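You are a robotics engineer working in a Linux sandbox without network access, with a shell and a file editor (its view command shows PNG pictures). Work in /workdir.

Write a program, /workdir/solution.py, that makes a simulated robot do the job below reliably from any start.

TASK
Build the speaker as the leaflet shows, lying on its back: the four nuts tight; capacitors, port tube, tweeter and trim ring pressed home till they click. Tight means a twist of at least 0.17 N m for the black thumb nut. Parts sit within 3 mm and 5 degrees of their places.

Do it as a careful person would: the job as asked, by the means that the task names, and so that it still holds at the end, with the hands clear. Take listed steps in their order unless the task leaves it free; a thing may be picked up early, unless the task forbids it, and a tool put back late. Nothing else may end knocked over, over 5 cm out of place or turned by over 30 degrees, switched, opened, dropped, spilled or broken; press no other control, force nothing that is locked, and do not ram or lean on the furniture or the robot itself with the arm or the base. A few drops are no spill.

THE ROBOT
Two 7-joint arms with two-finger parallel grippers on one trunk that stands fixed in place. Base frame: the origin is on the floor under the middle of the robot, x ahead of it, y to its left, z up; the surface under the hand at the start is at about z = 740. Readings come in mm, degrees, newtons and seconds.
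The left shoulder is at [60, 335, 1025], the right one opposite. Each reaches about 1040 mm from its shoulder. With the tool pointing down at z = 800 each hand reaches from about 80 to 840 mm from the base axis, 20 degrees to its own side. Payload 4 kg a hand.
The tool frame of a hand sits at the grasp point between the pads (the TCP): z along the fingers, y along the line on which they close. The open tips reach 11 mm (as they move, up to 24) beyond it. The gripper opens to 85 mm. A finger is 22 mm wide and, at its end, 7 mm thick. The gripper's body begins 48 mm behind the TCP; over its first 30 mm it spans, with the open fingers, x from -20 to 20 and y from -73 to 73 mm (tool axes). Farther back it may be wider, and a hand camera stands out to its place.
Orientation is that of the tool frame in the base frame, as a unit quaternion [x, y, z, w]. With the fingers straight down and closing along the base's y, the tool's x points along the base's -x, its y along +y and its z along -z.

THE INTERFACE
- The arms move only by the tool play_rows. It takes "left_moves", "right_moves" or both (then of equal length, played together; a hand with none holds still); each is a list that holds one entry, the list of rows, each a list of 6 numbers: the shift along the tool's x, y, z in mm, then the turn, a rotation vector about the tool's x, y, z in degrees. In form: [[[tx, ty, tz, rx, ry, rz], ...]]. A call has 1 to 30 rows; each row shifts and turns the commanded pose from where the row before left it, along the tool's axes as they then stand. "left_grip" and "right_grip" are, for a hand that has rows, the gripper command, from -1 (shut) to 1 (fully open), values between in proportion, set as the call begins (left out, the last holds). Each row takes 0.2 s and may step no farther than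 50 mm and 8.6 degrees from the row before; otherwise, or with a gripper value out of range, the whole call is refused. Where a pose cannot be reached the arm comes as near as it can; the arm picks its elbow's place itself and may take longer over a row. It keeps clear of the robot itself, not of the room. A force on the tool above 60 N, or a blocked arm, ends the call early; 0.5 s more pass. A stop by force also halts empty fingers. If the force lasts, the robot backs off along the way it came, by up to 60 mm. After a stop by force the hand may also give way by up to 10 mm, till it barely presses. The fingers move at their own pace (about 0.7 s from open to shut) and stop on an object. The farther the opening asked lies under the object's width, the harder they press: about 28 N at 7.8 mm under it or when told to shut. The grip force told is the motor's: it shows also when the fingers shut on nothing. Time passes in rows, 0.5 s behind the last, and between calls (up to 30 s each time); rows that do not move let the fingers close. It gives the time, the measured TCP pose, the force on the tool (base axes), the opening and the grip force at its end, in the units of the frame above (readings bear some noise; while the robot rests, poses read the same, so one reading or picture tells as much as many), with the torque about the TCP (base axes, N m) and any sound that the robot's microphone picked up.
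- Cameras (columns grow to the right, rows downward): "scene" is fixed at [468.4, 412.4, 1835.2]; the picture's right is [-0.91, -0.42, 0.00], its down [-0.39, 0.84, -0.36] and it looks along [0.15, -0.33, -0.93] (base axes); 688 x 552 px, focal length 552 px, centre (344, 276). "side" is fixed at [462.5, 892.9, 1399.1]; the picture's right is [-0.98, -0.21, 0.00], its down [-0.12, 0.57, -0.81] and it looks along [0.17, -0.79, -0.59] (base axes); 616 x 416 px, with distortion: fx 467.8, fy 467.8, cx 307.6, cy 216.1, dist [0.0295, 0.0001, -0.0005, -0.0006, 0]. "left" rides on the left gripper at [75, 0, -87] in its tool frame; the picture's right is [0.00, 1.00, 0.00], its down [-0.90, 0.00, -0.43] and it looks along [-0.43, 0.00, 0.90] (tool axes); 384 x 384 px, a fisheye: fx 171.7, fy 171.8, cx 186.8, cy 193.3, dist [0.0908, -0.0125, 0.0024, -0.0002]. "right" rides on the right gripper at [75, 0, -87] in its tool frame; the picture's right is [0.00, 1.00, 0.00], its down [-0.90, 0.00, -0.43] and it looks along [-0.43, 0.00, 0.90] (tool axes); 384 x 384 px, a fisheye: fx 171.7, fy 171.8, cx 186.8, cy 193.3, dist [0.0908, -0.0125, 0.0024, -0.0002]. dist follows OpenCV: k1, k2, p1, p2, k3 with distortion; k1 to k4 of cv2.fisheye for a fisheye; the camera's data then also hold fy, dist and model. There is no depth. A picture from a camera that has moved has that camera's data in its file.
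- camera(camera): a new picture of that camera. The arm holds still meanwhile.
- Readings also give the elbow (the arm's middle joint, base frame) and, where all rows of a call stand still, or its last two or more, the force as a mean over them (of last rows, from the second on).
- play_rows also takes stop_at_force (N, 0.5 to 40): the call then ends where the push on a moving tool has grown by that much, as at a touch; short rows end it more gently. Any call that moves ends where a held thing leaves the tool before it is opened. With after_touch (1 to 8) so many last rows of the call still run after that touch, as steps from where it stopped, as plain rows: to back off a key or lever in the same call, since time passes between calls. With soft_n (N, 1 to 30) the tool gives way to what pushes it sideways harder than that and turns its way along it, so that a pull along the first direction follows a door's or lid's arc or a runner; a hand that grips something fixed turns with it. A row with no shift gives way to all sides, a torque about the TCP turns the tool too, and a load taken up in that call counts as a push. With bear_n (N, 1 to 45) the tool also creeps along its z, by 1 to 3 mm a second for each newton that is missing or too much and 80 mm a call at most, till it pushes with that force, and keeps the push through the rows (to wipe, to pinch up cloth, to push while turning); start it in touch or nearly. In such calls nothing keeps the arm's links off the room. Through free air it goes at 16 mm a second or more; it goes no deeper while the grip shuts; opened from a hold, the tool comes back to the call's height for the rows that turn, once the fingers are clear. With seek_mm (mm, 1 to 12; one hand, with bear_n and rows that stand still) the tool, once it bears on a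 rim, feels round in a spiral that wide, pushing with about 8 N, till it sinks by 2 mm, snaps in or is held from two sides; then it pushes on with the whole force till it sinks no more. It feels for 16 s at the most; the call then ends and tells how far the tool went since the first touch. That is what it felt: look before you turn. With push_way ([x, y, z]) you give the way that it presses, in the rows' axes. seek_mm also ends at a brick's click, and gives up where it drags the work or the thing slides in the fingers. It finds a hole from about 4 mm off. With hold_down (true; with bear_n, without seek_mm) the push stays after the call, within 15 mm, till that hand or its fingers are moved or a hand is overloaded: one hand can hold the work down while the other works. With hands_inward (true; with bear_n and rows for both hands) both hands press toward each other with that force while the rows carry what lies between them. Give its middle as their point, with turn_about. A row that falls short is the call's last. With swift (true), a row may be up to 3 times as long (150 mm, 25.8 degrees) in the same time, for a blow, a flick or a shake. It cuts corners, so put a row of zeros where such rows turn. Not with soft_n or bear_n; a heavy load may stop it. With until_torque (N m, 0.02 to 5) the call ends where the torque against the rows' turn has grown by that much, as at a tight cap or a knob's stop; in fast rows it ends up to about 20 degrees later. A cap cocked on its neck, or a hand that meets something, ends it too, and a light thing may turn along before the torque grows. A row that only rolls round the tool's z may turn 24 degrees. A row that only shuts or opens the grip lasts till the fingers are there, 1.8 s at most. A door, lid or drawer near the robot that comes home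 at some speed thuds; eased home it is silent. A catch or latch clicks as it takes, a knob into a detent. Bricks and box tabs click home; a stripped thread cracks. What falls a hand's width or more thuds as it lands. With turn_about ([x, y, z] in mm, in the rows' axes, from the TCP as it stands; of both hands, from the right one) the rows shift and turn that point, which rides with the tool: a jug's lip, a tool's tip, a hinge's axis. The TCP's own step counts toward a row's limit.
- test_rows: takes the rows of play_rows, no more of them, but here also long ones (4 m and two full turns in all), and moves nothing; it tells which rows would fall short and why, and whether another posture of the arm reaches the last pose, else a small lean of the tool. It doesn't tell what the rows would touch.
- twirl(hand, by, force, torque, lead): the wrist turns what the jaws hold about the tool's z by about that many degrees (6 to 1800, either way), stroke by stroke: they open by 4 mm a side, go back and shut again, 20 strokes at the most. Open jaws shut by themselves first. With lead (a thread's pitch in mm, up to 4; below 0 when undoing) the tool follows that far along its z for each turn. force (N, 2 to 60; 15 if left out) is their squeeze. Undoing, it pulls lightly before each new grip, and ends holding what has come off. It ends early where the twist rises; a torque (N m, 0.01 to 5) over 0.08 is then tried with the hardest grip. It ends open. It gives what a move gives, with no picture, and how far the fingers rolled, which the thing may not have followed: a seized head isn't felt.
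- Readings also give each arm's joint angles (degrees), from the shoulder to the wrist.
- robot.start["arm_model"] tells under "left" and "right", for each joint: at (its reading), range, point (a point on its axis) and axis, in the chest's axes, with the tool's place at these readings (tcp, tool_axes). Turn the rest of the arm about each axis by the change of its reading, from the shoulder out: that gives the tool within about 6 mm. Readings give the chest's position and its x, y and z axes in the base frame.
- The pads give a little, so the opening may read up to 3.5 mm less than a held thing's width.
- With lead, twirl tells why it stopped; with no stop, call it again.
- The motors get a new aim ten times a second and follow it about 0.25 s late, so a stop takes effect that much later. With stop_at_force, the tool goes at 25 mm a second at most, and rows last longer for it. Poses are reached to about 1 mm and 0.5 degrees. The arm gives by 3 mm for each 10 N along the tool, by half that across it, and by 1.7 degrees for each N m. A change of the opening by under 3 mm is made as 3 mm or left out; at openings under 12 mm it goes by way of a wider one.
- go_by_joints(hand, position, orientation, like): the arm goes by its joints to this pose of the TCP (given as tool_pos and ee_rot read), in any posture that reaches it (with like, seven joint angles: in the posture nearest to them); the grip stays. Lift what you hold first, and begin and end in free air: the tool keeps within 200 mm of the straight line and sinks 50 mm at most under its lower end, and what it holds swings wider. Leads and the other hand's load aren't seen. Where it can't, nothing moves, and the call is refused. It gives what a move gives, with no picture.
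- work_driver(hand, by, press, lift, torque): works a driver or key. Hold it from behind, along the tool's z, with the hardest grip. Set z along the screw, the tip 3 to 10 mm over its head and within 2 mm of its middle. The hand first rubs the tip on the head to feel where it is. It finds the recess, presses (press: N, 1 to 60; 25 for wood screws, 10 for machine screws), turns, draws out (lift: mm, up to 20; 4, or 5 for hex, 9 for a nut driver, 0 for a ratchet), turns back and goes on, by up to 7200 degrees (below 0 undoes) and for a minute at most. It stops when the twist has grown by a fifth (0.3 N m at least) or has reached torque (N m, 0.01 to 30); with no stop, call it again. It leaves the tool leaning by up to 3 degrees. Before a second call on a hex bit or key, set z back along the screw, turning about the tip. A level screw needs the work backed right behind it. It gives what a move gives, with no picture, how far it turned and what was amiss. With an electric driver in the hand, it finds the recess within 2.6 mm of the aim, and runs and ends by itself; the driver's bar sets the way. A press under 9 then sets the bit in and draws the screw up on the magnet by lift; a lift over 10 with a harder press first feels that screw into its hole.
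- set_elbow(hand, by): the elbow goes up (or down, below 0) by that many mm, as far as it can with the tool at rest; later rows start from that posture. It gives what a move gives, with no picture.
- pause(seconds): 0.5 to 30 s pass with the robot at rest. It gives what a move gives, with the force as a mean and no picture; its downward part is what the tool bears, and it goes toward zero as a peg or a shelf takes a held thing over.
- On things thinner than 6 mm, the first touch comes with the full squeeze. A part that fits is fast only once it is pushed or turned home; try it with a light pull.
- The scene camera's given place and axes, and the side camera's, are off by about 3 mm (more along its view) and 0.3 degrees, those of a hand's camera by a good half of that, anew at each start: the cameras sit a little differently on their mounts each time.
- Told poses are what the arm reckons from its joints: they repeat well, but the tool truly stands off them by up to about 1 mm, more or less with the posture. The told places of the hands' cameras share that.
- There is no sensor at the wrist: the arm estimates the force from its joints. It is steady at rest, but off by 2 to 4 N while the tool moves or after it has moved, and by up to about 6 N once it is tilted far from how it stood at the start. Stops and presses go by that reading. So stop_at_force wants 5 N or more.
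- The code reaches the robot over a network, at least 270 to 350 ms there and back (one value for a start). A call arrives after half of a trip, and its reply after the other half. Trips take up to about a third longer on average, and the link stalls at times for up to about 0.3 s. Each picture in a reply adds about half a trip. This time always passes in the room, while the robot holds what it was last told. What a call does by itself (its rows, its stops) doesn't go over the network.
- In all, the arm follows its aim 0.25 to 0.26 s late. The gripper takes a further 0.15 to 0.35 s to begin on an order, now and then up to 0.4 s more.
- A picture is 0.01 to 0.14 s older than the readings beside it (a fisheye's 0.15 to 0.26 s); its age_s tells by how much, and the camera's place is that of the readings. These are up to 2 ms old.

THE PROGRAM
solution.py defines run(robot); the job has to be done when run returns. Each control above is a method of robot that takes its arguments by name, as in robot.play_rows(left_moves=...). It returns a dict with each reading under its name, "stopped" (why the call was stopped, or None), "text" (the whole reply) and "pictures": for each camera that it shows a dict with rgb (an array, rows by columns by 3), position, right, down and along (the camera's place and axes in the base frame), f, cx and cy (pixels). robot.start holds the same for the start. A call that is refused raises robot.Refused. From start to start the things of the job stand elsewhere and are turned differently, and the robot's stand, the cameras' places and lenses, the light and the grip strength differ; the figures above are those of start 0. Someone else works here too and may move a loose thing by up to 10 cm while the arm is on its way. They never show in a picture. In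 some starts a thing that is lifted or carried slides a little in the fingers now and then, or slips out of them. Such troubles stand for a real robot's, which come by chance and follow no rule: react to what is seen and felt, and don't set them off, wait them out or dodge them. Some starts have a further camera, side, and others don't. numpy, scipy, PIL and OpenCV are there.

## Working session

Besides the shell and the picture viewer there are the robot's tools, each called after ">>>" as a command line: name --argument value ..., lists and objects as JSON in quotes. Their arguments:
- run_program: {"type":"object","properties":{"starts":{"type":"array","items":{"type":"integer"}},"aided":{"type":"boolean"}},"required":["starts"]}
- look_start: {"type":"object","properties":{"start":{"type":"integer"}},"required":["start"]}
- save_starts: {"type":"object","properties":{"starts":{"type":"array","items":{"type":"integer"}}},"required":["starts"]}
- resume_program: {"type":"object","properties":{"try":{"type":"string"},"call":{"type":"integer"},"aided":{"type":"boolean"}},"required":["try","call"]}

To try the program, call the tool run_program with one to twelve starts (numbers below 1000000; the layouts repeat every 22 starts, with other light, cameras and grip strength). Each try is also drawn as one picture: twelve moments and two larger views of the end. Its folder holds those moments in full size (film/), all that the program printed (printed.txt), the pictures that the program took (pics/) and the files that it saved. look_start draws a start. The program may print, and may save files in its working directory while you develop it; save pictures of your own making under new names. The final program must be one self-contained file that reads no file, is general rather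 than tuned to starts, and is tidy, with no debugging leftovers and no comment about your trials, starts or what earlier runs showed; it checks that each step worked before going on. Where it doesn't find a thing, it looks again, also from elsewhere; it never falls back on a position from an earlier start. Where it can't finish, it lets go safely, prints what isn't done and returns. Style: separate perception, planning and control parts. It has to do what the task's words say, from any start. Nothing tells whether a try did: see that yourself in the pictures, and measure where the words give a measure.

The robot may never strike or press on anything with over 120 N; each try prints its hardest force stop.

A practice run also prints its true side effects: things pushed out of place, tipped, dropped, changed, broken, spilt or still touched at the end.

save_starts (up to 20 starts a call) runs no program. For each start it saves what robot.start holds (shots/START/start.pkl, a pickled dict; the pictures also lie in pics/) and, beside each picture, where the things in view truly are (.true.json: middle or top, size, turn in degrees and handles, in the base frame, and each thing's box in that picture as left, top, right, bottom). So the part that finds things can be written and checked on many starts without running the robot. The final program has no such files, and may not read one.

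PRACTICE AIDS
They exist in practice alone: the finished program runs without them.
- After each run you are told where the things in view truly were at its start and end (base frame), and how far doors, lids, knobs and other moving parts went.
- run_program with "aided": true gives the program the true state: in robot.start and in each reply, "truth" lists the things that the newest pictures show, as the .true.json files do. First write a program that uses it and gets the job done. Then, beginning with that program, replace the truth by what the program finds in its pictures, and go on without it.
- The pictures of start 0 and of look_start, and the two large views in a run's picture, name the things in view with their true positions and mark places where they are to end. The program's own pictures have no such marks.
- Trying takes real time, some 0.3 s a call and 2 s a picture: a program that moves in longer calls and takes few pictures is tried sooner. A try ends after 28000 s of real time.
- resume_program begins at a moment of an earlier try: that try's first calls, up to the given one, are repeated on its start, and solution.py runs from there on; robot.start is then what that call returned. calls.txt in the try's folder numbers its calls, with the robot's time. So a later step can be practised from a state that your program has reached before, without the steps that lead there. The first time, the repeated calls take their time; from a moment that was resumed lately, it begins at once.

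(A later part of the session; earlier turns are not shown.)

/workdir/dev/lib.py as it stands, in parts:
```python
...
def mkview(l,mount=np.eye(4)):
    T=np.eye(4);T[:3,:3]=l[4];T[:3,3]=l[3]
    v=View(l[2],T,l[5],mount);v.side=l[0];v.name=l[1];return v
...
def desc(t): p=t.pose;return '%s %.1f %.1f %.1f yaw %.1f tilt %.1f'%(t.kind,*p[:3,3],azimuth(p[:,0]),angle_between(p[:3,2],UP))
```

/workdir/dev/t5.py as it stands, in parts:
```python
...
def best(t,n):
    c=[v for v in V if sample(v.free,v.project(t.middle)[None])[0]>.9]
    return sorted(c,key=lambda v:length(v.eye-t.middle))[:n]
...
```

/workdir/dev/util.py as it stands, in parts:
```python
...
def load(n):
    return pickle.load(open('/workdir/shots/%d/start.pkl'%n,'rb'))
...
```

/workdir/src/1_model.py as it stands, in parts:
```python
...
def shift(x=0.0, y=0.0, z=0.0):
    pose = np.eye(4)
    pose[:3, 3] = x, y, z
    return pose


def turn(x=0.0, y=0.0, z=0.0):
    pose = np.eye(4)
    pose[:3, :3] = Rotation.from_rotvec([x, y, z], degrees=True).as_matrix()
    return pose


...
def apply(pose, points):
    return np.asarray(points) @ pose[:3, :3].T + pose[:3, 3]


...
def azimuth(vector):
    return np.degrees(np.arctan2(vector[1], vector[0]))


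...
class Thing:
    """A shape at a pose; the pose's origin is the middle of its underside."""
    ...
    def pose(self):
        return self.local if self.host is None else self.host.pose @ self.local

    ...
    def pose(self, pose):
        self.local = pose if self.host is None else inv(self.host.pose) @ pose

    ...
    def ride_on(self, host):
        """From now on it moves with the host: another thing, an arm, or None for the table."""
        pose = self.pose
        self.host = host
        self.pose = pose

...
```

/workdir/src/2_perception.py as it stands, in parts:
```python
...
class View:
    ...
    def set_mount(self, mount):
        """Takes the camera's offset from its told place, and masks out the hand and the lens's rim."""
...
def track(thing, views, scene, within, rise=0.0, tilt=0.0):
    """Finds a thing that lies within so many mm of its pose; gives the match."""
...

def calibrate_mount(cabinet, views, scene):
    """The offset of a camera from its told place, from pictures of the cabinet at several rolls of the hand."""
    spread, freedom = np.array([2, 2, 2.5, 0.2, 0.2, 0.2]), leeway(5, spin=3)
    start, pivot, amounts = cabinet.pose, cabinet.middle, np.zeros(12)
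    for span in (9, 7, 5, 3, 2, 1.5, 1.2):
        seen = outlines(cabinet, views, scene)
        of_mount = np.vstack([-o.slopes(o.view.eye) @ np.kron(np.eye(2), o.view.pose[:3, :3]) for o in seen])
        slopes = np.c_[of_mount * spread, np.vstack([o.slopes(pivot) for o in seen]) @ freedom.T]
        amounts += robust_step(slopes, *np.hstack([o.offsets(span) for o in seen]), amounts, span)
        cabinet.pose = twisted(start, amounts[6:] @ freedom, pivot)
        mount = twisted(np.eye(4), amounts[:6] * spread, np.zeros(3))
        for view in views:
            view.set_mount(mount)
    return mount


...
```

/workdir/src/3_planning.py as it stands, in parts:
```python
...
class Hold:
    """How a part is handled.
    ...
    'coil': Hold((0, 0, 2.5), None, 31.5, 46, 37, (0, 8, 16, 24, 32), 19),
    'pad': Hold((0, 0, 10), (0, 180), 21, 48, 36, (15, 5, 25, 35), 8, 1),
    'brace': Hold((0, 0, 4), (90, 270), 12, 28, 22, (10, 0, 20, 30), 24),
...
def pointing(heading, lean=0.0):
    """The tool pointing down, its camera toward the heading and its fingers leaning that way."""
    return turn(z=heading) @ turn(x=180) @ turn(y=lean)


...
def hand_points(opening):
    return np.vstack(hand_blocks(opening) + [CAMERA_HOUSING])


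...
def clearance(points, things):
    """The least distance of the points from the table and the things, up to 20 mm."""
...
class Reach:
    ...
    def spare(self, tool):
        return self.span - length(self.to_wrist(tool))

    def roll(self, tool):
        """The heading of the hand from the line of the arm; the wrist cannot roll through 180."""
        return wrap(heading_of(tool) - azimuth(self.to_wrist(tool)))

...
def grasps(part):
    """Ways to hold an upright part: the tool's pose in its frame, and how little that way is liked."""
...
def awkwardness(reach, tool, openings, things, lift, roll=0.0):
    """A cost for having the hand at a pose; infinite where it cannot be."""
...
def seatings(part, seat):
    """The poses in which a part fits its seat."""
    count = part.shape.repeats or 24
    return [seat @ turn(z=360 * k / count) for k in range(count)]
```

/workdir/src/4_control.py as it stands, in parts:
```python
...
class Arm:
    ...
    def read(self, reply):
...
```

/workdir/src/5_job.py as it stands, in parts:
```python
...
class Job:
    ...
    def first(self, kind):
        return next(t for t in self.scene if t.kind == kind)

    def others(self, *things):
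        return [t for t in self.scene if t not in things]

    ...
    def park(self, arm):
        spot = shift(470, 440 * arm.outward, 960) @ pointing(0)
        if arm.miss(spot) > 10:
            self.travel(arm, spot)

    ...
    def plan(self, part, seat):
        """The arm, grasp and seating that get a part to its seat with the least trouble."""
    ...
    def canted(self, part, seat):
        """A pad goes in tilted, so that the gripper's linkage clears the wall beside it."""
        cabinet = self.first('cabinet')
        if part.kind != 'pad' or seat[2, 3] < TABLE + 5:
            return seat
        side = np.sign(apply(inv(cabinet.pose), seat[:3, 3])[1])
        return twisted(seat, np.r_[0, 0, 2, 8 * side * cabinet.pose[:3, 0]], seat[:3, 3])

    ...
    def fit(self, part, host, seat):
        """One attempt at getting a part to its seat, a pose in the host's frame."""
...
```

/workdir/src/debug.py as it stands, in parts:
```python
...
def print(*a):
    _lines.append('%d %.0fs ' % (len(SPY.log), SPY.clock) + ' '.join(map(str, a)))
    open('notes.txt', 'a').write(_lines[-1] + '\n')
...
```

```bash
cd /workdir; cat src/5_job.py; cat src/debug.py; cat dev/build.sh
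```

```text
# ======================================================================================
# The job
# ======================================================================================

KIT = (('baffle', 1), ('woofer', 1), ('ring', 1), ('board', 1), ('holder', 1), ('pad', 2), ('tweeter', 1),
       ('port', 1), ('coil', 1), ('nut', 4), ('capacitor', 2), ('brace', 1))
STEPS = (
    ('board', 'cabinet', (60, 0, 13)),
    *(('capacitor', 'board', (*at, 2)) for at in SOCKETS),
    ('coil', 'board', (*POST, 2)),
    *(('pad', 'cabinet', (-55, 27 * s, 9)) for s in SIGNS),
    ('brace', 'cabinet', (2, 0, 40)),
    *(('dowel', 'cabinet', (*at, 55)) for at in DOWEL_HOLES),
    ('baffle', 'cabinet', (0, 0, 75)),
    *(('nut', 'baffle', (*at, 12)) for at in STUDS),
    ('tweeter', 'baffle', (*TWEETER_HOLE, -11)),
    ('port', 'baffle', (*PORT_HOLE, -33)),
    ('woofer', 'baffle', (*WOOFER_HOLE, -32.5)),
    ('ring', 'baffle', (*WOOFER_HOLE, 12)),
)
SEEN = 0.36
PRESS_OPENINGS = {'capacitor': 0, 'tweeter': 32, 'port': 24, 'ring': 85}
PRESS_FORCE = 32
NUT_PITCH, NUT_TORQUE = 1.0, 0.25


class Job:
    def __init__(self, robot):
        self.arms = [Arm(robot, 'left'), Arm(robot, 'right')]
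        self.scene, self.fitted = [], []

    def first(self, kind):
        return next(t for t in self.scene if t.kind == kind)

    def others(self, *things):
        return [t for t in self.scene if t not in things]

    # ---- moving about

    def travel(self, arm, goal, opening=None):
        body = np.vstack([hand_points(w) for w in (arm.opening, opening or arm.opening)])
        relief = Relief(self.others(arm.load), 14)
        if arm.load:
            body = np.vstack([body, apply(arm.load.local, shape_points(arm.load.shape))])
            path = clear_path(arm.reach, arm.aim, goal, body, relief, 20, TABLE, 36)
        else:
            path = clear_path(arm.reach, arm.aim, goal, body, relief, 20, TABLE + 80, 46)
        arm.go_along(path, opening)

    def park(self, arm):
        spot = shift(470, 440 * arm.outward, 960) @ pointing(0)
        if arm.miss(spot) > 10:
            self.travel(arm, spot)

    def call_up(self, arm):
        """Clears the other arm out of this one's way."""
        for other in self.arms:
            if other is not arm:
                self.park(other)

    # ---- finding things

    def overview(self, arm):
        views = []
        for x, y, z, heading, lean in ((690, 470, 980, -90, 0), (760, 300, 960, 0, 20), (600, 330, 980, 0, 0)):
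            self.travel(arm, shift(x, y * arm.outward, z) @ pointing(heading * arm.outward, lean), 85)
            views.append(arm.look())
        return views

    def find(self, kind, count, views):
        foot = TABLE + STAND_HEIGHT * (kind == 'baffle')
        found = []
        for score, pose in propose(kind, shift(z=foot), foot + SHAPES[kind].level, views, WORK_AREA, 40):
            thing = Thing(kind, pose)
            column = np.array([[*thing.middle[:2], z] for z in TABLE + np.arange(1, 60, 5)])
            if all(t.distance(column).min() > 3 for t in self.scene + [t for _, t in found]):
                found.append((track(thing, views, self.scene, 3) + score / 2, thing))
            if len(found) == count + 3:
                break
        return [thing for _, thing in sorted(found, key=lambda f: -f[0])[:count]]

    def calibrate(self, arm):
        cabinet, views = self.first('cabinet'), []
        away = (cabinet.middle - arm.reach.shoulder)[:2]
        spot = arm.reach.shoulder[:2] + unit(away) * min(length(away), arm.reach.span - 45)
        for roll in (120, 40, -40, -120):
            self.travel(arm, shift(*spot, TABLE + 145) @ pointing(azimuth(away) + roll * arm.outward))
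            views.append(arm.look())
        arm.mount = calibrate_mount(cabinet, views, self.scene)

    def survey(self):
        seen = [self.overview(arm) for arm in self.arms]
        self.scene += self.find('cabinet', 1, seen[0] + seen[1])
        for arm, views in zip(self.arms, seen):
            self.call_up(arm)
            self.calibrate(arm)
            for view in views:
                view.set_mount(arm.mount)
        for kind, count in KIT:
            self.scene += self.find(kind, count, seen[0] + seen[1])
        self.scene.append(Thing('stand', self.first('baffle').pose @ shift(z=-STAND_HEIGHT)))
        for place in HOLDER_PLACES:
            self.scene.append(Thing('dowel', self.first('holder').pose @ shift(*place)))
            self.scene[-1].ride_on(self.first('holder'))

    def search(self, arm, part):
        views = self.overview(arm)
        base = part.host if part.host in self.scene else part
        self.scene.remove(base)
        base.pose = self.find(base.kind, 1, views)[0].pose
        self.scene.append(base)

    def sight_host(self, host, view):
        """Updates the pose of the work from a picture."""
        cabinet = self.first('cabinet')
        if host.kind != 'baffle' and track(cabinet, [view], self.scene, 6, 0.6, 0.1) < SEEN:
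            raise Setback('the cabinet is not where it was')
        if host is not cabinet and track(host, [view], self.scene, 6 if host.kind == 'baffle' else 1, 0.6, 0.1) < SEEN * 0.7:
            raise Setback(f'the {host.kind} is not where it was')
        if host.kind == 'baffle':
            cabinet.pose, host.local = host.pose @ shift(z=-75), shift(z=75)

    def sight_load(self, arm, view):
        """Updates how the held part sits in the fingers."""
        part = arm.load
        x, y, none = arm.pose[:3, 0], arm.pose[:3, 1], np.zeros(3)
        pivot = apply(arm.pose, [0, 0, fingertip(arm.opening) - 6])
        freedom = np.array([np.r_[0.4 * x, none], np.r_[0.3 * y, none], np.r_[0.6 * UP, none],
                            np.r_[none, 0.7 * y], np.r_[none, 0.5 * x], np.r_[none, UP * bool(part.shape.repeats)]])
        before = part.pose
        steady = refine(part, [view], self.scene, freedom, pivot)
        kept, part.pose = part.pose, before
        sweep(part, [view], self.scene, np.array([np.r_[-d * UP, none] for d in range(15)]), pivot)
        if refine(part, [view], self.scene, freedom, pivot) < steady + 0.1:
            part.pose = kept

    # ---- handling parts

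    def plan(self, part, seat):
        """The arm, grasp and seating that get a part to its seat with the least trouble."""
        hold, others = HOLDS[part.kind], self.others(part)
        best, placings = (np.inf, None), {}
        for arm, (grasp, rank) in product(self.arms, grasps(part)):
            if rank >= best[0]:
                continue
            cost = rank + awkwardness(arm.reach, part.pose @ grasp, (hold.width, hold.gape), others, 70)
            if cost >= best[0]:
                continue
            key = (arm.side, rank) if hold.headings is None else (arm.side, grasp.tobytes())
            if key not in placings:
                tools = [shift(z=hold.drop) @ self.canted(part, s) @ grasp for s in seatings(part, seat)]
                roll = 135 if part.kind == 'nut' else 0
                placings[key] = min(((awkwardness(arm.reach, t, (hold.release,), others, TABLE + 120 - seat[2, 3], roll), t)
                                     for t in tools), key=lambda p: p[0])
            cost += placings[key][0]
            if cost < best[0]:
                best = cost, (arm, grasp, placings[key][1] @ inv(grasp))
        return best[1]

    def canted(self, part, seat):
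        """A pad goes in tilted, so that the gripper's linkage clears the wall beside it."""
        cabinet = self.first('cabinet')
        if part.kind != 'pad' or seat[2, 3] < TABLE + 5:
            return seat
        side = np.sign(apply(inv(cabinet.pose), seat[:3, 3])[1])
        return twisted(seat, np.r_[0, 0, 2, 8 * side * cabinet.pose[:3, 0]], seat[:3, 3])

    def pick(self, arm, part, grasp):
        hold = HOLDS[part.kind]
        tool = part.pose @ grasp
        above = part.shape.height - hold.point[2] + 6
        back = turn(z=heading_of(tool))[:3, 0] * -20
        self.travel(arm, shift(*back[:2], above + 28) @ tool, hold.gape)
        view = arm.look()
        if part.host:
            track(part.host, [view], self.scene, 6)
        if track(part, [view], self.scene, 2 if part.host else 6) < SEEN:
            self.search(arm, part)
            raise Setback(f'the {part.kind} was not where it had been')
        tool = part.pose @ grasp
        arm.go(shift(z=above) @ tool)
        if arm.feel_down(tool, 5, 7) and arm.miss(tool) > 3:
            raise Setback(f'the fingers met something over the {part.kind}')
        arm.grip(0)
        if abs(arm.opening - hold.width) > 3.5:
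            raise Setback(f'the fingers did not get the {part.kind}')
        arm.load = part
        part.ride_on(arm)
        gripped = apply(part.local @ grasp, [0, 0, fingertip(hold.width)])
        part.local = shift(y=-gripped[1]) @ part.local

    def let_go(self, arm, host):
        part, arm.load = arm.load, None
        part.ride_on(host)
        arm.grip(HOLDS[part.kind].release)

    def insert(self, arm, host, goal):
        """Lowers the held part to its goal, a pose in the host's frame."""
        part, hold = arm.load, HOLDS[arm.load.kind]
        entry = hold.entry - hold.drop

        def tool(height):
            return shift(z=height) @ host.pose @ goal @ inv(part.local)

        def gap():
            return part.pose[2, 3] - (host.pose @ goal)[2, 3]

        hover = max(entry + 14, TABLE + 88 - (host.pose @ goal)[2, 3])
        self.travel(arm, tool(hover))
        for attempt in range(3):
            view = arm.look()
            self.sight_host(host, view)
            self.sight_load(arm, view)
            arm.go(tool(entry + 4), 20)
            if hover > entry + 30 and not attempt:
                view = arm.look()
                self.sight_host(host, view)
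                self.sight_load(arm, view)
            arm.aim = arm.pose
            arm.feel_down(tool(0 if hold.drop else -1.5))
            print('  touch gap', round(gap(), 1), 'entry', entry, 'off', (part.pose - host.pose @ goal)[:2, 3].round(2))
            if part.kind == 'nut':
                if gap() < entry - 1:
                    return False
            elif part.kind == 'capacitor':
                if arm.seek(26, 3):
                    return True
            else:
                if gap() > 2:
                    arm.seek(10, 3)
                if gap() < 2:
                    return False
            print('  not in', round(gap(), 1))
            arm.rise(entry + 10 - gap())
        raise Setback(f'the {part.kind} would not go in')

    def screw(self, arm, nut, host):
        for stroke in range(12):
            count = int((arm.reach.roll_limit - 12 - arm.wrist) / 24)
            arm.play([STILL] * 4 + [[0, 0, NUT_PITCH / 15, 0, 0, 24]] * count, 19, until_torque=0.2)
            if arm.stopped:
                break
            arm.load = None
            nut.ride_on(host)
            count = int((arm.reach.roll_limit - 12 + arm.wrist) / 24)
            arm.play([STILL] * 4 + [[0, 0, 0, 0, 0, -24]] * count, 31)
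        arm.load = None
        nut.ride_on(host)
        arm.twirl(by=360, force=15, torque=NUT_TORQUE, lead=NUT_PITCH)
        print('  strokes', stroke, arm.stopped)

    def press(self, arm, part):
        opening = PRESS_OPENINGS[part.kind]
        top = {'capacitor': 24, 'tweeter': 32, 'port': 55, 'ring': 12}[part.kind]
        options = [(a, shift(*apply(part.pose, [0, 0, top + fingertip(opening)])) @ pointing(h))
                   for a in self.arms for h in range(0, 360, 15)]
        arm, tool = min(options, key=lambda o: awkwardness(o[0].reach, o[1], (opening,), self.others(part), 40) + (o[0] is not arm))
        self.call_up(arm)
        self.travel(arm, shift(z=20) @ tool, opening)
        view = arm.look()
        self.sight_host(part.host, view)
        tool[:2, 3] = part.pose[:2, 3]
        arm.feel_down(shift(z=-2) @ tool)
        print('  press touch', (arm.pose - tool)[:3, 3].round(1))
        clicked = arm.bear(PRESS_FORCE)
        print('  pressed', (arm.pose - tool)[:3, 3].round(1), clicked, arm.force, arm.opening)
        arm.rise(22)
        return clicked

    def fit(self, part, host, seat):
        """One attempt at getting a part to its seat, a pose in the host's frame."""
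        plan = self.plan(part, host.pose @ seat)
        if part.kind == 'nut' and (not plan or plan[1][2, 2] > -0.999):
            arm, grasp, goal = self.plan(part, host.pose @ shift(10, -45, 12))
            goal = inv(host.pose) @ goal
            self.call_up(arm)
            self.pick(arm, part, grasp)
            self.travel(arm, shift(z=12) @ host.pose @ goal @ inv(part.local))
            arm.feel_down(shift(z=-2) @ host.pose @ goal @ inv(part.local))
            self.let_go(arm, host)
            part.local = goal
            arm.rise(30)
            plan = self.plan(part, host.pose @ seat)
        if not plan:
            raise Setback(f'no way to bring the {part.kind} to its place')
        arm, grasp, goal = plan
        goal = inv(host.pose) @ goal
        self.call_up(arm)
        self.pick(arm, part, grasp)
        clicked = self.insert(arm, host, goal)
        if part.kind == 'nut':
            self.screw(arm, part, host)
        else:
            self.let_go(arm, host)
        arm.rise(45)
        part.local = seat
        view = arm.look()
        self.sight_host(host, view)
        quality = track(part, [view], self.scene, 3)
        print('  seated', part.kind, round(quality, 2), (part.local - seat)[:3, 3].round(1), turn_of(part.local).round(1), clicked)
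        if part.kind in PRESS_OPENINGS and not clicked:
            part.local = seat
            self.press(arm, part)

    def recover(self):
        for arm in self.arms:
            if arm.load:
                self.let_go(arm, None)
            if arm.pose[2, 3] < TABLE + 150:
                arm.rise(50)

    def step(self, kind, host, place):
        host = self.first(host)
        seat = shift(*place)
        loose = [t for t in self.scene if t.kind == kind and t not in self.fitted]
        part = min(loose, key=lambda t: length(t.middle - host.middle) * (-1 if kind == 'nut' else 1))
        for attempt in range(3):
            try:
                self.fit(part, host, seat)
                self.fitted.append(part)
                return True
            except Setback as setback:
                print(setback)
                self.recover()
        return False


def run(robot):
    job = Job(robot)
    job.survey()
    for step in STEPS:
        job.step(*step)


# ---- development logging (not part of the final program)
import pickle, time, traceback, builtins, sys
class Spy:
    def __init__(s, robot):
        s.r, s.start, s.Refused, s.log, s.clock = robot, robot.start, robot.Refused, [], robot.start.get('clock', 0)
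    def __getattr__(s, name):
        def call(**kw):
            r = getattr(s.r, name)(**kw)
            s.clock = r.get('clock', s.clock)
            s.log.append((name, kw, r))
            if 'thud' in str(r.get('heard')): print('  (thud)')
            return r
        return call
_run, _step, _lines = run, Job.step, []
def print(*a):
    _lines.append('%d %.0fs ' % (len(SPY.log), SPY.clock) + ' '.join(map(str, a)))
    open('notes.txt', 'a').write(_lines[-1] + '\n')
def _state(job):
    ix = lambda h: job.scene.index(h) if h in job.scene else None
    return dict(scene=[(t.kind, t.pose, ix(t.host)) for t in job.scene], fitted=[ix(t) for t in job.fitted], mounts=[a.mount for a in job.arms])
def _logged_step(job, *a):
    print('STEP', STEPS.index(a), a[0])
    STATES[STEPS.index(a)] = (len(SPY.log), _state(job))
    return _step(job, *a)
Job.step = _logged_step
STATES = {}
def run(robot):
    global SPY
    SPY = Spy(robot); t0 = time.time()
    try:
        if RESUME:
            old = pickle.load(open('/workdir/runs/%s/log.pkl' % RESUME[0], 'rb'))
            SPY.start = {**old['start'], **robot.pause(seconds=.5)}
            job = Job(SPY); st = old['states'][RESUME[1]][1]
            job.scene = [Thing(k, p) for k, p, h in st['scene']]
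            for t, (k, p, h) in zip(job.scene, st['scene']):
                if h is not None: t.ride_on(job.scene[h])
            job.fitted = [job.scene[i] for i in st['fitted']]
            for a, m in zip(job.arms, st['mounts']): a.mount = m
            if 'experiment' in globals(): experiment(job)
            else:
                for k in RESUME[2]: job.step(*STEPS[k])
        else:
            _run(SPY)
    except Exception:
        print(traceback.format_exc())
    print('END real %.0f' % (time.time() - t0))
    pickle.dump(dict(start=SPY.start, log=SPY.log, states=STATES), open('log.pkl', 'wb'))
#!/bin/bash
# build.sh final | build.sh "RESUME expr" [extra file]
cd /workdir; cat src/[1-5]_*.py > solution.py
if [ "$1" != final ]; then cat src/debug.py >> solution.py; echo "RESUME = ${1:-None}" >> solution.py; [ -n "$2" ] && cat $2 >> solution.py; fi
python3 -c "import ast;ast.parse(open('solution.py').read())"
```

```bash
cd /workdir; cat dev/lib.py dev/t8.py dev/util.py dev/t2.py; ls runs/011_start1 runs/011_start1/pics; cat runs/011_start1/calls.txt | head -20; df -h /workdir | tail -1; nproc; free -g
```

```text
import sys,glob,time
from util import save,grid,gam,pickle
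for f in sorted(glob.glob('/workdir/src/[1-5]_*.py')): exec(compile(open(f).read(),f,'exec'))
np.set_printoptions(precision=2,suppress=True,linewidth=200)
NAMES={'speaker cabinet':'cabinet','crossover board':'board','copper coil':'coil','damping pad':'pad','cross brace':'brace','dowel':'dowel','speaker baffle':'baffle','woofer':'woofer','yellow capacitor':'capacitor','black thumb nut':'nut','trim ring':'ring','tweeter':'tweeter','port tube':'port'}
def mkview(l,mount=np.eye(4)):
    T=np.eye(4);T[:3,:3]=l[4];T[:3,3]=l[3]
    v=View(l[2],T,l[5],mount);v.side=l[0];v.name=l[1];return v
def truthings(T):
    return [Thing(NAMES[t['name']],shift(*t['centre'][:2],t['foot_top_z'][0])@turn(z=t['yaw'])) for t in T if t['name'] in NAMES]
def zoom(view,things,scene,centre=None,half=None,size=400,g=.7,text='',dots=True):
    if centre is None: centre=things[0].middle
    c=view.project(np.asarray(centre,float))
    if half is None: half=1.35*np.hypot(things[0].shape.radius,things[0].shape.height/2)*172/length(centre-view.eye)+4
    s=size/2/half
    M=np.array([[s,0,size/2-s*c[0]],[0,s,size/2-s*c[1]]])
    im=gam(np.clip(cv2.warpAffine(view.rgb,M,(size,size),flags=cv2.INTER_CUBIC),0,255),g)
    fr=cv2.warpAffine(view.free,M,(size,size))>.5
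    im[cv2.morphologyEx(fr.astype(np.uint8),cv2.MORPH_GRADIENT,np.ones((2,2)))>0]=(0,200,255)
    for t in things if dots else []:
        o=Outline(t,view,scene)
        if not len(o): continue
        for u,q in zip(o.pixels@M[:,:2].T+M[:,2],o.support(o.pixels)):
            cv2.circle(im,(int(u[0]*16),int(u[1]*16)),18,(0,255,0) if q>.4 else (255,0,0),-1,cv2.LINE_AA,4)
    cv2.putText(im,text,(4,14),0,.45,(255,0,255),1,cv2.LINE_AA)
    return im
def desc(t): p=t.pose;return '%s %.1f %.1f %.1f yaw %.1f tilt %.1f'%(t.kind,*p[:3,3],azimuth(p[:,0]),angle_between(p[:3,2],UP))
from lib import *
W=pickle.load(open('worlds.pkl','rb'))
class Rb: start=pickle.load(open('/workdir/shots/0/start.pkl','rb'))
for n in W:
    j=Job(Rb);j.scene=[Thing(k,p) for k,p in W[n]]
    for pl in HOLDER_PLACES: j.scene.append(Thing('dowel',j.first('holder').pose@shift(*pl)))
    out=[];t0=time.time()
    for kind,host,place in STEPS:
        part=[t for t in j.scene if t.kind==kind and t not in j.fitted][0];host=j.first(host)
        p=j.plan(part,host.pose@shift(*place))
        if p:
            a,g,goal=p;h=HOLDS[kind]
            out.append('%s %s l%.0f r%.0f>%.0f c%.0f>%.1f'%(kind[:4],a.side[0],angle_between(g[:3,2],-UP),a.reach.roll(part.pose@g),a.reach.roll(goal@g),clearance(apply(part.pose@g,hand_points(h.gape)),j.others(part)),clearance(apply(goal@g,hand_points(h.release)),j.others(part))))
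        else: out.append(kind+' NONE')
        part.pose=host.pose@shift(*place);j.fitted.append(part)
    print(n,'%.0fs'%(time.time()-t0),' | '.join(out if n in(2,9) else [o for o in out if 'NONE' in o]))
import numpy as np, cv2, pickle, json
def load(n):
    return pickle.load(open('/workdir/shots/%d/start.pkl'%n,'rb'))
def truth(n):
    out=[]
    import glob
    for f in glob.glob('/workdir/shots/%d/pics/*.true.json'%n):
        for t in json.load(open(f))['things']:
            if not any(o['name']==t['name'] and o.get('centre')==t.get('centre') for o in out): out.append(t)
    return out
def project(pic,P):
    P=np.asarray(P,float)
    d=P-np.asarray(pic['position'])
    x=d@np.asarray(pic['right']);y=d@np.asarray(pic['down']);z=d@np.asarray(pic['along'])
    fx=pic['f'];fy=pic.get('fy',fx)
    m=pic.get('model')
    if m=='fisheye':
        r=np.hypot(x,y)+1e-12;th=np.arctan2(r,z);k=pic['dist'];t2=th*th
        td=th*(1+t2*(k[0]+t2*(k[1]+t2*(k[2]+t2*k[3]))))
        a=x/r*td;b=y/r*td
    else:
        a=x/z;b=y/z
        if m=='radial':
            k1,k2,p1,p2,k3=pic['dist'];r2=a*a+b*b;g=1+r2*(k1+r2*(k2+r2*k3))
            a,b=a*g+2*p1*a*b+p2*(r2+2*a*a),b*g+p1*(r2+2*b*b)+2*p2*a*b
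    return np.stack([fx*a+pic['cx'],fy*b+pic['cy']],-1)
def ortho(pic,x0,x1,y0,y1,z,res,interp=cv2.INTER_CUBIC):
    # up = +x, left = +y
    xs=np.arange(x1,x0,-res);ys=np.arange(y1,y0,-res)
    X,Y=np.meshgrid(xs,ys,indexing='ij')
    uv=project(pic,np.stack([X,Y,np.full_like(X,z,dtype=float)],-1)).astype(np.float32)
    return cv2.remap(np.ascontiguousarray(pic['rgb']),uv[...,0],uv[...,1],interp)
def save(name,rgb): cv2.imwrite('/workdir/pics/'+name,np.ascontiguousarray(rgb[...,::-1]) if rgb.ndim==3 else rgb)
def loadpic(path):
    p=json.load(open(path.replace('.png','.json')));p['rgb']=cv2.imread(path)[...,::-1].copy();return p
def grid(ims,cols):
    ims=list(ims)
    while len(ims)%cols: ims.append(np.zeros_like(ims[0]))
    return np.vstack([np.hstack(ims[i:i+cols]) for i in range(0,len(ims),cols)])
def vcam(pic,P,half,size=500,up=(0,0,1)):
    c=np.asarray(pic['position'],float);a=np.asarray(P,float)-c;d=np.linalg.norm(a);a/=d
    r=np.cross(a,up);r/=np.linalg.norm(r);dn=np.cross(a,r)
    f=size/2/half*d
    u,v=np.meshgrid(np.arange(size)-size/2,np.arange(size)-size/2)
    W=c+a*f+u[...,None]*r+v[...,None]*dn
    uv=project(pic,W).astype(np.float32)
    return dict(position=c,right=r,down=dn,along=a,f=f,cx=size/2,cy=size/2,rgb=cv2.remap(np.ascontiguousarray(pic['rgb']),uv[...,0],uv[...,1],cv2.INTER_CUBIC))
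def gam(im,g=.6): return (255*(im/255.)**g).astype(np.uint8)
from lib import *
M=pickle.load(open('mounts.pkl','rb'));ims=[];W={}
KIT=[('cabinet',1,0),('baffle',1,14),('ring',1,0),('woofer',1,0),('board',1,0),('holder',1,0),('pad',2,0),('tweeter',1,0),('port',1,0),('coil',1,0),('nut',4,0),('capacitor',2,0),('brace',1,0)]
for n in eval(sys.argv[1]):
    L=pickle.load(open('../runs/011_start%d/log.pkl'%n,'rb'));T=truthings(pickle.load(open('../runs/011_start%d/truth.pkl'%n,'rb')))
    V=[mkview(l,M[n,l[0]]) for l in L if l[1]=='survey'];scene=[];t0=time.time();out=[]
    for kind,count,z in KIT:
        c=propose(kind,shift(z=740+z),740+z+SHAPES[kind].level,V,WORK_AREA,40);res=[]
        for sc,p in c:
            t=Thing(kind,p)
            if any(length((t.middle-o.middle)[:2])<5 or o.distance(np.array([[*t.middle[:2],zz] for zz in range(742,800,5)])).min()<3 for o in scene+[r[2] for r in res]): continue
            res.append((track(t,V,scene,3),sc,t))
            if len(res)>=count+3: break
        res.sort(key=lambda r:-r[0]-r[1]/2)
        scene+=[r[2] for r in res[:count]]
        err=[min([length(o.middle-r[2].middle) for o in T if o.kind==kind] or [-1]) for r in res[:count]]
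        out.append('%s '%kind+' '.join('%.2f/%.2f'%r[:2] for r in res[max(0,count-1):count+1])+' e'+','.join('%.1f'%e for e in err))
    print(n,"%.1fs"%(time.time()-t0)," | ".join(o.split(" e")[0] if "brace" not in o else o for o in out));W[n]=[(t.kind,t.pose) for t in scene]
    ims+=[zoom(v,scene,scene,v.eye+v.pose[:3,2]*100,192,760)[:520] for v in V]
pickle.dump(W,open('worlds.pkl','wb'))
save('a.png',grid(ims[4:8],2))
runs/011_start1:
calls.txt
film
film.png
log.pkl
pics
printed.txt
solution.py
truth.pkl

runs/011_start1/pics:
000_left.json
000_left.png
000_right.json
000_right.png
000_scene.json
000_scene.png
000_side.json
000_side.png
002_scene.json
002_scene.png
004_left.json
004_left.png
005_right.json
005_right.png
008_left.json
008_left.png
009_right.json
009_right.png
013_left.json
013_left.png
015_left.json
015_left.png
018_left.json
018_left.png
020_left.json
020_left.png
027_right.json
027_right.png
030_right.json
030_right.png
032_right.json
032_right.png
035_right.json
035_right.png
041_left.json
041_left.png
046_left.json
046_left.png
052_left.json
052_left.png
059_right.json
059_right.png
064_right.json
064_right.png
069_right.json
069_right.png
074_right.json
074_right.png
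079_right.json
079_right.png
084_right.json
084_right.png
1 3.3 s play_rows
2 3.7 s camera
3 6.3 s play_rows
4 6.6 s camera
5 7.2 s camera
6 10.8 s play_rows
7 11.1 s camera
8 11.6 s camera
9 15.4 s play_rows
10 16.8 s play_rows
11 17.2 s camera
12 20.6 s play_rows
13 20.9 s camera
14 24.2 s play_rows
15 24.6 s camera
16 28.0 s play_rows
17 28.4 s camera
18 30.1 s play_rows
19 35.0 s play_rows
20 40.0 s play_rows
/dev/vda        252G  1.9G   80G   3% /
2
               total        used        free      shared  buff/cache   available
Mem:               3           0           3           0           0           3
Swap:              0           0           0
```

View /workdir/start0/pics/000_scene.png

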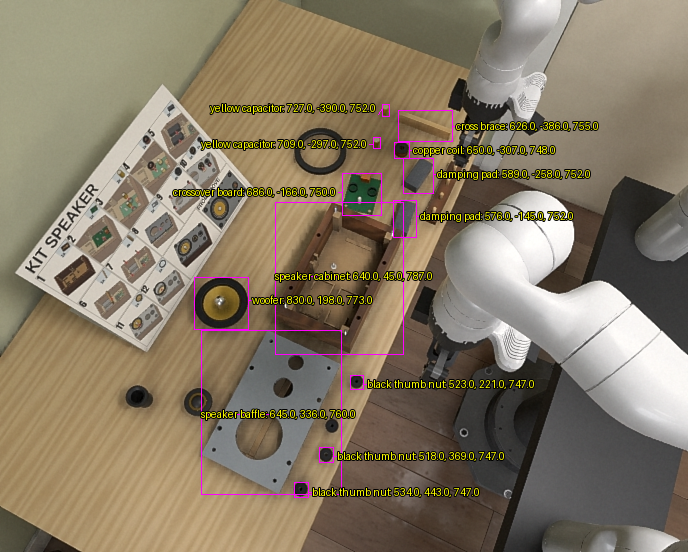

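```bash
cd /workdir/dev; cat > t9.py <<'E'
from lib import *
W=pickle.load(open('worlds.pkl','rb'))
class Rb: start=pickle.load(open('/workdir/shots/0/start.pkl','rb'))
for n in W:
    j=Job(Rb);j.scene=[Thing(k,p) for k,p in W[n]]
    for pl in HOLDER_PLACES: j.scene.append(Thing('dowel',j.first('holder').pose@shift(*pl)))
    for kind,host,place in STEPS[:12]:
        part=[t for t in j.scene if t.kind==kind and t not in j.fitted][0];host=j.first(host)
        seat=host.pose@shift(*place)
        if kind in('board','pad','baffle') and not j.plan(part,seat):
            print(n,desc(part),'->',desc(host));h=HOLDS[kind]
            a=j.arms[kind!='baffle']
            for g,r in grasps(part):
                if r>1: continue
                t=part.pose@g
                s='   r%d pick roll %.0f spare %.0f clr %.1f |'%(r,a.reach.roll(t),a.reach.spare(t),clearance(apply(t,hand_points(h.gape)),j.others(part)))
                for S in seatings(part,seat):
                    t=shift(z=h.drop)@j.canted(part,S)@g
                    s+=' put roll %.0f spare %.0f clr %.1f;'%(a.reach.roll(t),a.reach.spare(t),clearance(apply(t,hand_points(h.release)),j.others(part)))
                print(s)
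        part.pose=seat;j.fitted.append(part)
E
python3 t9.py
```

```text
1 board 672.5 -181.6 740.0 yaw -80.3 tilt 0.0 -> cabinet 655.0 32.0 740.0 yaw 82.7 tilt 0.0
   r0 pick roll 84 spare 98 clr 12.6 | put roll -131 spare 7 clr 7.6;
   r0 pick roll 54 spare 98 clr 9.1 | put roll -161 spare 7 clr 7.6;
   r0 pick roll 114 spare 98 clr 9.2 | put roll -101 spare 7 clr 7.6;
   r1 pick roll 89 spare 102 clr 15.7 | put roll -135 spare -32 clr 7.6;
   r1 pick roll 58 spare 131 clr 15.7 | put roll -163 spare -47 clr 7.6;
   r1 pick roll 118 spare 73 clr 15.7 | put roll -106 spare -6 clr 7.6;
1 baffle 654.0 381.2 754.0 yaw -89.0 tilt 0.0 -> cabinet 655.0 32.0 740.0 yaw 82.7 tilt 0.0
   r0 pick roll -3 spare 136 clr 20.0 | put roll -161 spare 58 clr 16.4;
   r0 pick roll 177 spare 136 clr 20.0 | put roll 19 spare 58 clr 16.4;
   r1 pick roll -3 spare 194 clr 20.0 | put roll -162 spare 5 clr 16.4;
   r1 pick roll 177 spare 79 clr 20.0 | put roll 21 spare 112 clr 16.4;
3 pad 584.9 -264.2 740.0 yaw 97.5 tilt 0.0 -> cabinet 637.8 68.2 740.0 yaw -91.1 tilt 0.0
   r0 pick roll 99 spare 195 clr 14.2 | put roll -133 spare -78 clr -0.6; put roll 57 spare 29 clr -0.6;
   r0 pick roll -99 spare 195 clr 13.3 | put roll 57 spare 29 clr -0.6; put roll -133 spare -78 clr -0.6;
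   r1 pick roll 93 spare 200 clr 13.4 | put roll -130 spare -42 clr 1.3; put roll 53 spare -6 clr 1.3;
   r1 pick roll -93 spare 200 clr 13.3 | put roll 53 spare -6 clr 1.3; put roll -130 spare -42 clr 1.3;
4 pad 593.7 -269.8 740.0 yaw 89.3 tilt 0.0 -> cabinet 656.6 52.7 740.0 yaw -96.5 tilt 0.0
   r0 pick roll 92 spare 199 clr 9.5 | put roll -136 spare -90 clr -0.6; put roll 54 spare 24 clr -0.6;
   r0 pick roll -106 spare 176 clr 9.2 | put roll 54 spare 24 clr -0.6; put roll -136 spare -90 clr -0.6;
   r1 pick roll 85 spare 196 clr 9.2 | put roll -133 spare -52 clr 1.3; put roll 50 spare -13 clr 1.3;
   r1 pick roll -101 spare 188 clr 9.2 | put roll 50 spare -13 clr 1.3; put roll -133 spare -52 clr 1.3;
5 pad 595.6 -273.3 740.0 yaw 91.7 tilt 0.0 -> cabinet 651.8 70.1 740.0 yaw -93.3 tilt 0.0
   r0 pick roll 94 spare 193 clr 12.8 | put roll -135 spare -93 clr -0.6; put roll 55 spare 17 clr -0.6;
   r0 pick roll -104 spare 178 clr 13.3 | put roll 55 spare 17 clr -0.6; put roll -135 spare -93 clr -0.6;
   r1 pick roll 88 spare 193 clr 12.9 | put roll -132 spare -56 clr 1.3; put roll 52 spare -19 clr 1.3;
   r1 pick roll -98 spare 188 clr 12.8 | put roll 52 spare -19 clr 1.3; put roll -132 spare -56 clr 1.3;
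6 board 667.5 -168.2 740.0 yaw -93.3 tilt 0.0 -> cabinet 645.6 46.3 740.0 yaw 77.3 tilt 0.0
   r0 pick roll 69 spare 94 clr 8.7 | put roll -138 spare 5 clr 7.6;
   r0 pick roll 39 spare 94 clr 9.9 | put roll -168 spare 5 clr 7.6;
   r0 pick roll 99 spare 94 clr 9.9 | put roll -108 spare 5 clr 7.6;
   r1 pick roll 74 spare 113 clr 15.7 | put roll -141 spare -39 clr 7.6;
   r1 pick roll 43 spare 138 clr 15.7 | put roll -169 spare -52 clr 7.6;
   r1 pick roll 104 spare 83 clr 15.7 | put roll -112 spare -15 clr 7.6;
6 baffle 641.6 346.9 754.0 yaw -91.5 tilt 0.0 -> cabinet 645.6 46.3 740.0 yaw 77.3 tilt 0.0
   r0 pick roll -2 spare 150 clr 20.0 | put roll -167 spare 72 clr 16.4;
   r0 pick roll 178 spare 150 clr 20.0 | put roll 13 spare 72 clr 16.4;
   r1 pick roll -2 spare 208 clr 20.0 | put roll -168 spare 17 clr 16.4;
   r1 pick roll 178 spare 93 clr 20.0 | put roll 14 spare 127 clr 16.4;
9 pad 610.0 -288.9 740.0 yaw 92.2 tilt 0.0 -> cabinet 657.5 47.6 740.0 yaw -83.8 tilt 0.0
   r0 pick roll 96 spare 177 clr 20.0 | put roll -125 spare -67 clr -0.6; put roll 67 spare 17 clr -0.6;
   r0 pick roll -101 spare 169 clr 20.0 | put roll 67 spare 17 clr -0.6; put roll -125 spare -67 clr -0.6;
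   r1 pick roll 90 spare 179 clr 20.0 | put roll -121 spare -37 clr 1.3; put roll 62 spare -9 clr 1.3;
   r1 pick roll -96 spare 177 clr 20.0 | put roll 62 spare -9 clr 1.3; put roll -121 spare -37 clr 1.3;
14 board 684.5 -158.5 740.0 yaw -75.6 tilt 0.0 -> cabinet 644.9 65.9 740.0 yaw 97.1 tilt 0.0
   r0 pick roll 87 spare 82 clr 15.8 | put roll -120 spare 4 clr 7.6;
   r0 pick roll 57 spare 82 clr 10.8 | put roll -150 spare 4 clr 7.6;
   r0 pick roll 117 spare 82 clr 15.8 | put roll -90 spare 4 clr 7.6;
   r1 pick roll 92 spare 83 clr 15.7 | put roll -124 spare -27 clr 7.6;
   r1 pick roll 61 spare 112 clr 15.7 | put roll -152 spare -47 clr 7.6;
   r1 pick roll 121 spare 54 clr 15.7 | put roll -95 spare 2 clr 7.6;
```

```bash
cd /workdir/dev; cat > t10.py <<'E'
from lib import *
M=pickle.load(open('mounts.pkl','rb'));W=pickle.load(open('worlds.pkl','rb'))
for n in W:
    L=pickle.load(open('../runs/011_start%d/log.pkl'%n,'rb'))
    scene=[Thing(k,p) for k,p in W[n]]
    out=[]
    print(n,set(l[1] for l in L)) if n==1 else 0
    for kind,sel in (('cabinet',lambda l:l[1]=='survey'),('cabinet',lambda l:l[1].startswith('cal') and l[0]=='left'),('cabinet',lambda l:l[1].startswith('cal') and l[0]=='right'),('board',lambda l:l[1]=='survey'),('baffle',lambda l:l[1]=='survey')):
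        V=[mkview(l,M[n,l[0]]) for l in L if sel(l)]
        t=[t for t in scene if t.kind==kind][0];p=t.pose
        if azimuth(p[:,0])>0: p=p@turn(z=180)
        r=[]
        for a in (0,180):
            t.pose=p@turn(z=a);r.append(track(t,V,scene,2))
        t.pose=p
        out.append('%s %.3f/%.3f'%(kind,*r))
    print(n,out)
E
python3 t10.py
```

```text
1 {'copper coil', 'crossover board', 'damping pad', 'calib', 'survey', 'cross brace', 'speaker baffle', 'woofer', 'scene', 'black thumb nut', 'yellow capacitor', 'dowel'}
1 ['cabinet 0.723/0.674', 'cabinet 0.733/0.580', 'cabinet 0.746/0.600', 'board 0.628/0.400', 'baffle 0.532/0.253']
2 ['cabinet 0.671/0.627', 'cabinet 0.709/0.544', 'cabinet 0.697/0.554', 'board 0.622/0.402', 'baffle 0.548/0.259']
3 ['cabinet 0.696/0.652', 'cabinet 0.743/0.570', 'cabinet 0.728/0.571', 'board 0.644/0.391', 'baffle 0.519/0.241']
4 ['cabinet 0.722/0.675', 'cabinet 0.749/0.581', 'cabinet 0.730/0.567', 'board 0.673/0.404', 'baffle 0.503/0.227']
5 ['cabinet 0.676/0.647', 'cabinet 0.725/0.567', 'cabinet 0.715/0.569', 'board 0.663/0.396', 'baffle 0.540/0.253']
6 ['cabinet 0.699/0.664', 'cabinet 0.718/0.560', 'cabinet 0.730/0.579', 'board 0.618/0.392', 'baffle 0.544/0.258']
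9 ['cabinet 0.729/0.685', 'cabinet 0.725/0.569', 'cabinet 0.717/0.567', 'board 0.631/0.379', 'baffle 0.537/0.251']
14 ['cabinet 0.703/0.664', 'cabinet 0.738/0.576', 'cabinet 0.736/0.575', 'board 0.641/0.387', 'baffle 0.525/0.246']
```

```bash
cd /workdir; python3 - <<'E'
import re
p='src/5_job.py';s=open(p).read()
s=s.replace("""        arm.mount = calibrate_mount(cabinet, views, self.scene)
""","""        calibrate_mount(cabinet, views, self.scene)
        settle_way_round(cabinet, views, self.scene)
        for view in views:
            view.set_mount(np.eye(4))
        arm.mount = calibrate_mount(cabinet, views, self.scene)
""")
s=s.replace("def plan(self, part, seat):","def plan(self, part, seat, upright=False):")
s=s.replace("""            if rank >= best[0]:
                continue
            cost = rank + awkwardness(""","""            if rank >= best[0] or (upright and rank):
                continue
            cost = rank + (arm is not self.active) + awkwardness(""")
s=s.replace("""        self.scene, self.fitted = [], []
""","""        self.scene, self.fitted, self.active = [], [], None
""")
s=s.replace("""                self.park(other)
""","""                self.park(other)
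        self.active = arm
""")
s=s.replace("""        plan = self.plan(part, host.pose @ seat)
        if part.kind == 'nut' and (not plan or plan[1][2, 2] > -0.999):""","""        plan = self.plan(part, host.pose @ seat, part.kind == 'nut')
        if part.kind == 'nut' and not plan:""")
s=s.replace("""            plan = self.plan(part, host.pose @ seat)
        if not plan:""","""            plan = self.plan(part, host.pose @ seat, True)
        if not plan:""")
s=s.replace("""        if part.kind == 'nut':
            self.screw(arm, part, host)
        else:""","""        if part.kind == 'baffle':
            self.draw_near(arm, host)
        if part.kind == 'nut':
            self.screw(arm, part, host)
        else:""")
s=s.replace("""    def screw(self""","""    def draw_near(self, arm, cabinet):
        def spare(pull):
            return min(max(a.reach.spare(shift(-pull) @ cabinet.pose @ shift(*at, 130) @ pointing(0)) for a in self.arms) for at in STUDS)
        pull = next(p for p in range(0, 200, 4) if spare(p) > 14)
        print('  pull', pull)
        if pull:
            cabinet.ride_on(arm)
            arm.go(shift(-pull) @ arm.pose, 4)
            cabinet.ride_on(None)

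    def screw(self""")
open(p,'w').write(s)
p='src/2_perception.py';s=open(p).read()
s=s.replace('''def calibrate_mount(''','''def settle_way_round(thing, views, scene):
    """Turns a nearly symmetrical thing end for end if the pictures show it better so."""
    fits = []
    for pose in (thing.pose, thing.pose @ turn(z=180)):
        thing.pose = pose
        fits.append((track(thing, views, scene, 2), thing.pose))
    thing.pose = max(fits, key=lambda fit: fit[0])[1]


def calibrate_mount(''')
open(p,'w').write(s)
p='src/3_planning.py';s=open(p).read()
s=s.replace("'pad': Hold((0, 0, 10), (0, 180), 21, 48, 36, (15, 5, 25, 35), 8, 1)","'pad': Hold((0, 0, 12), (0, 180), 21, 48, 36, (6, 14, 22, 30), 8, 1)")
open(p,'w').write(s)
E
dev/build.sh
```

```text
(no output)
```

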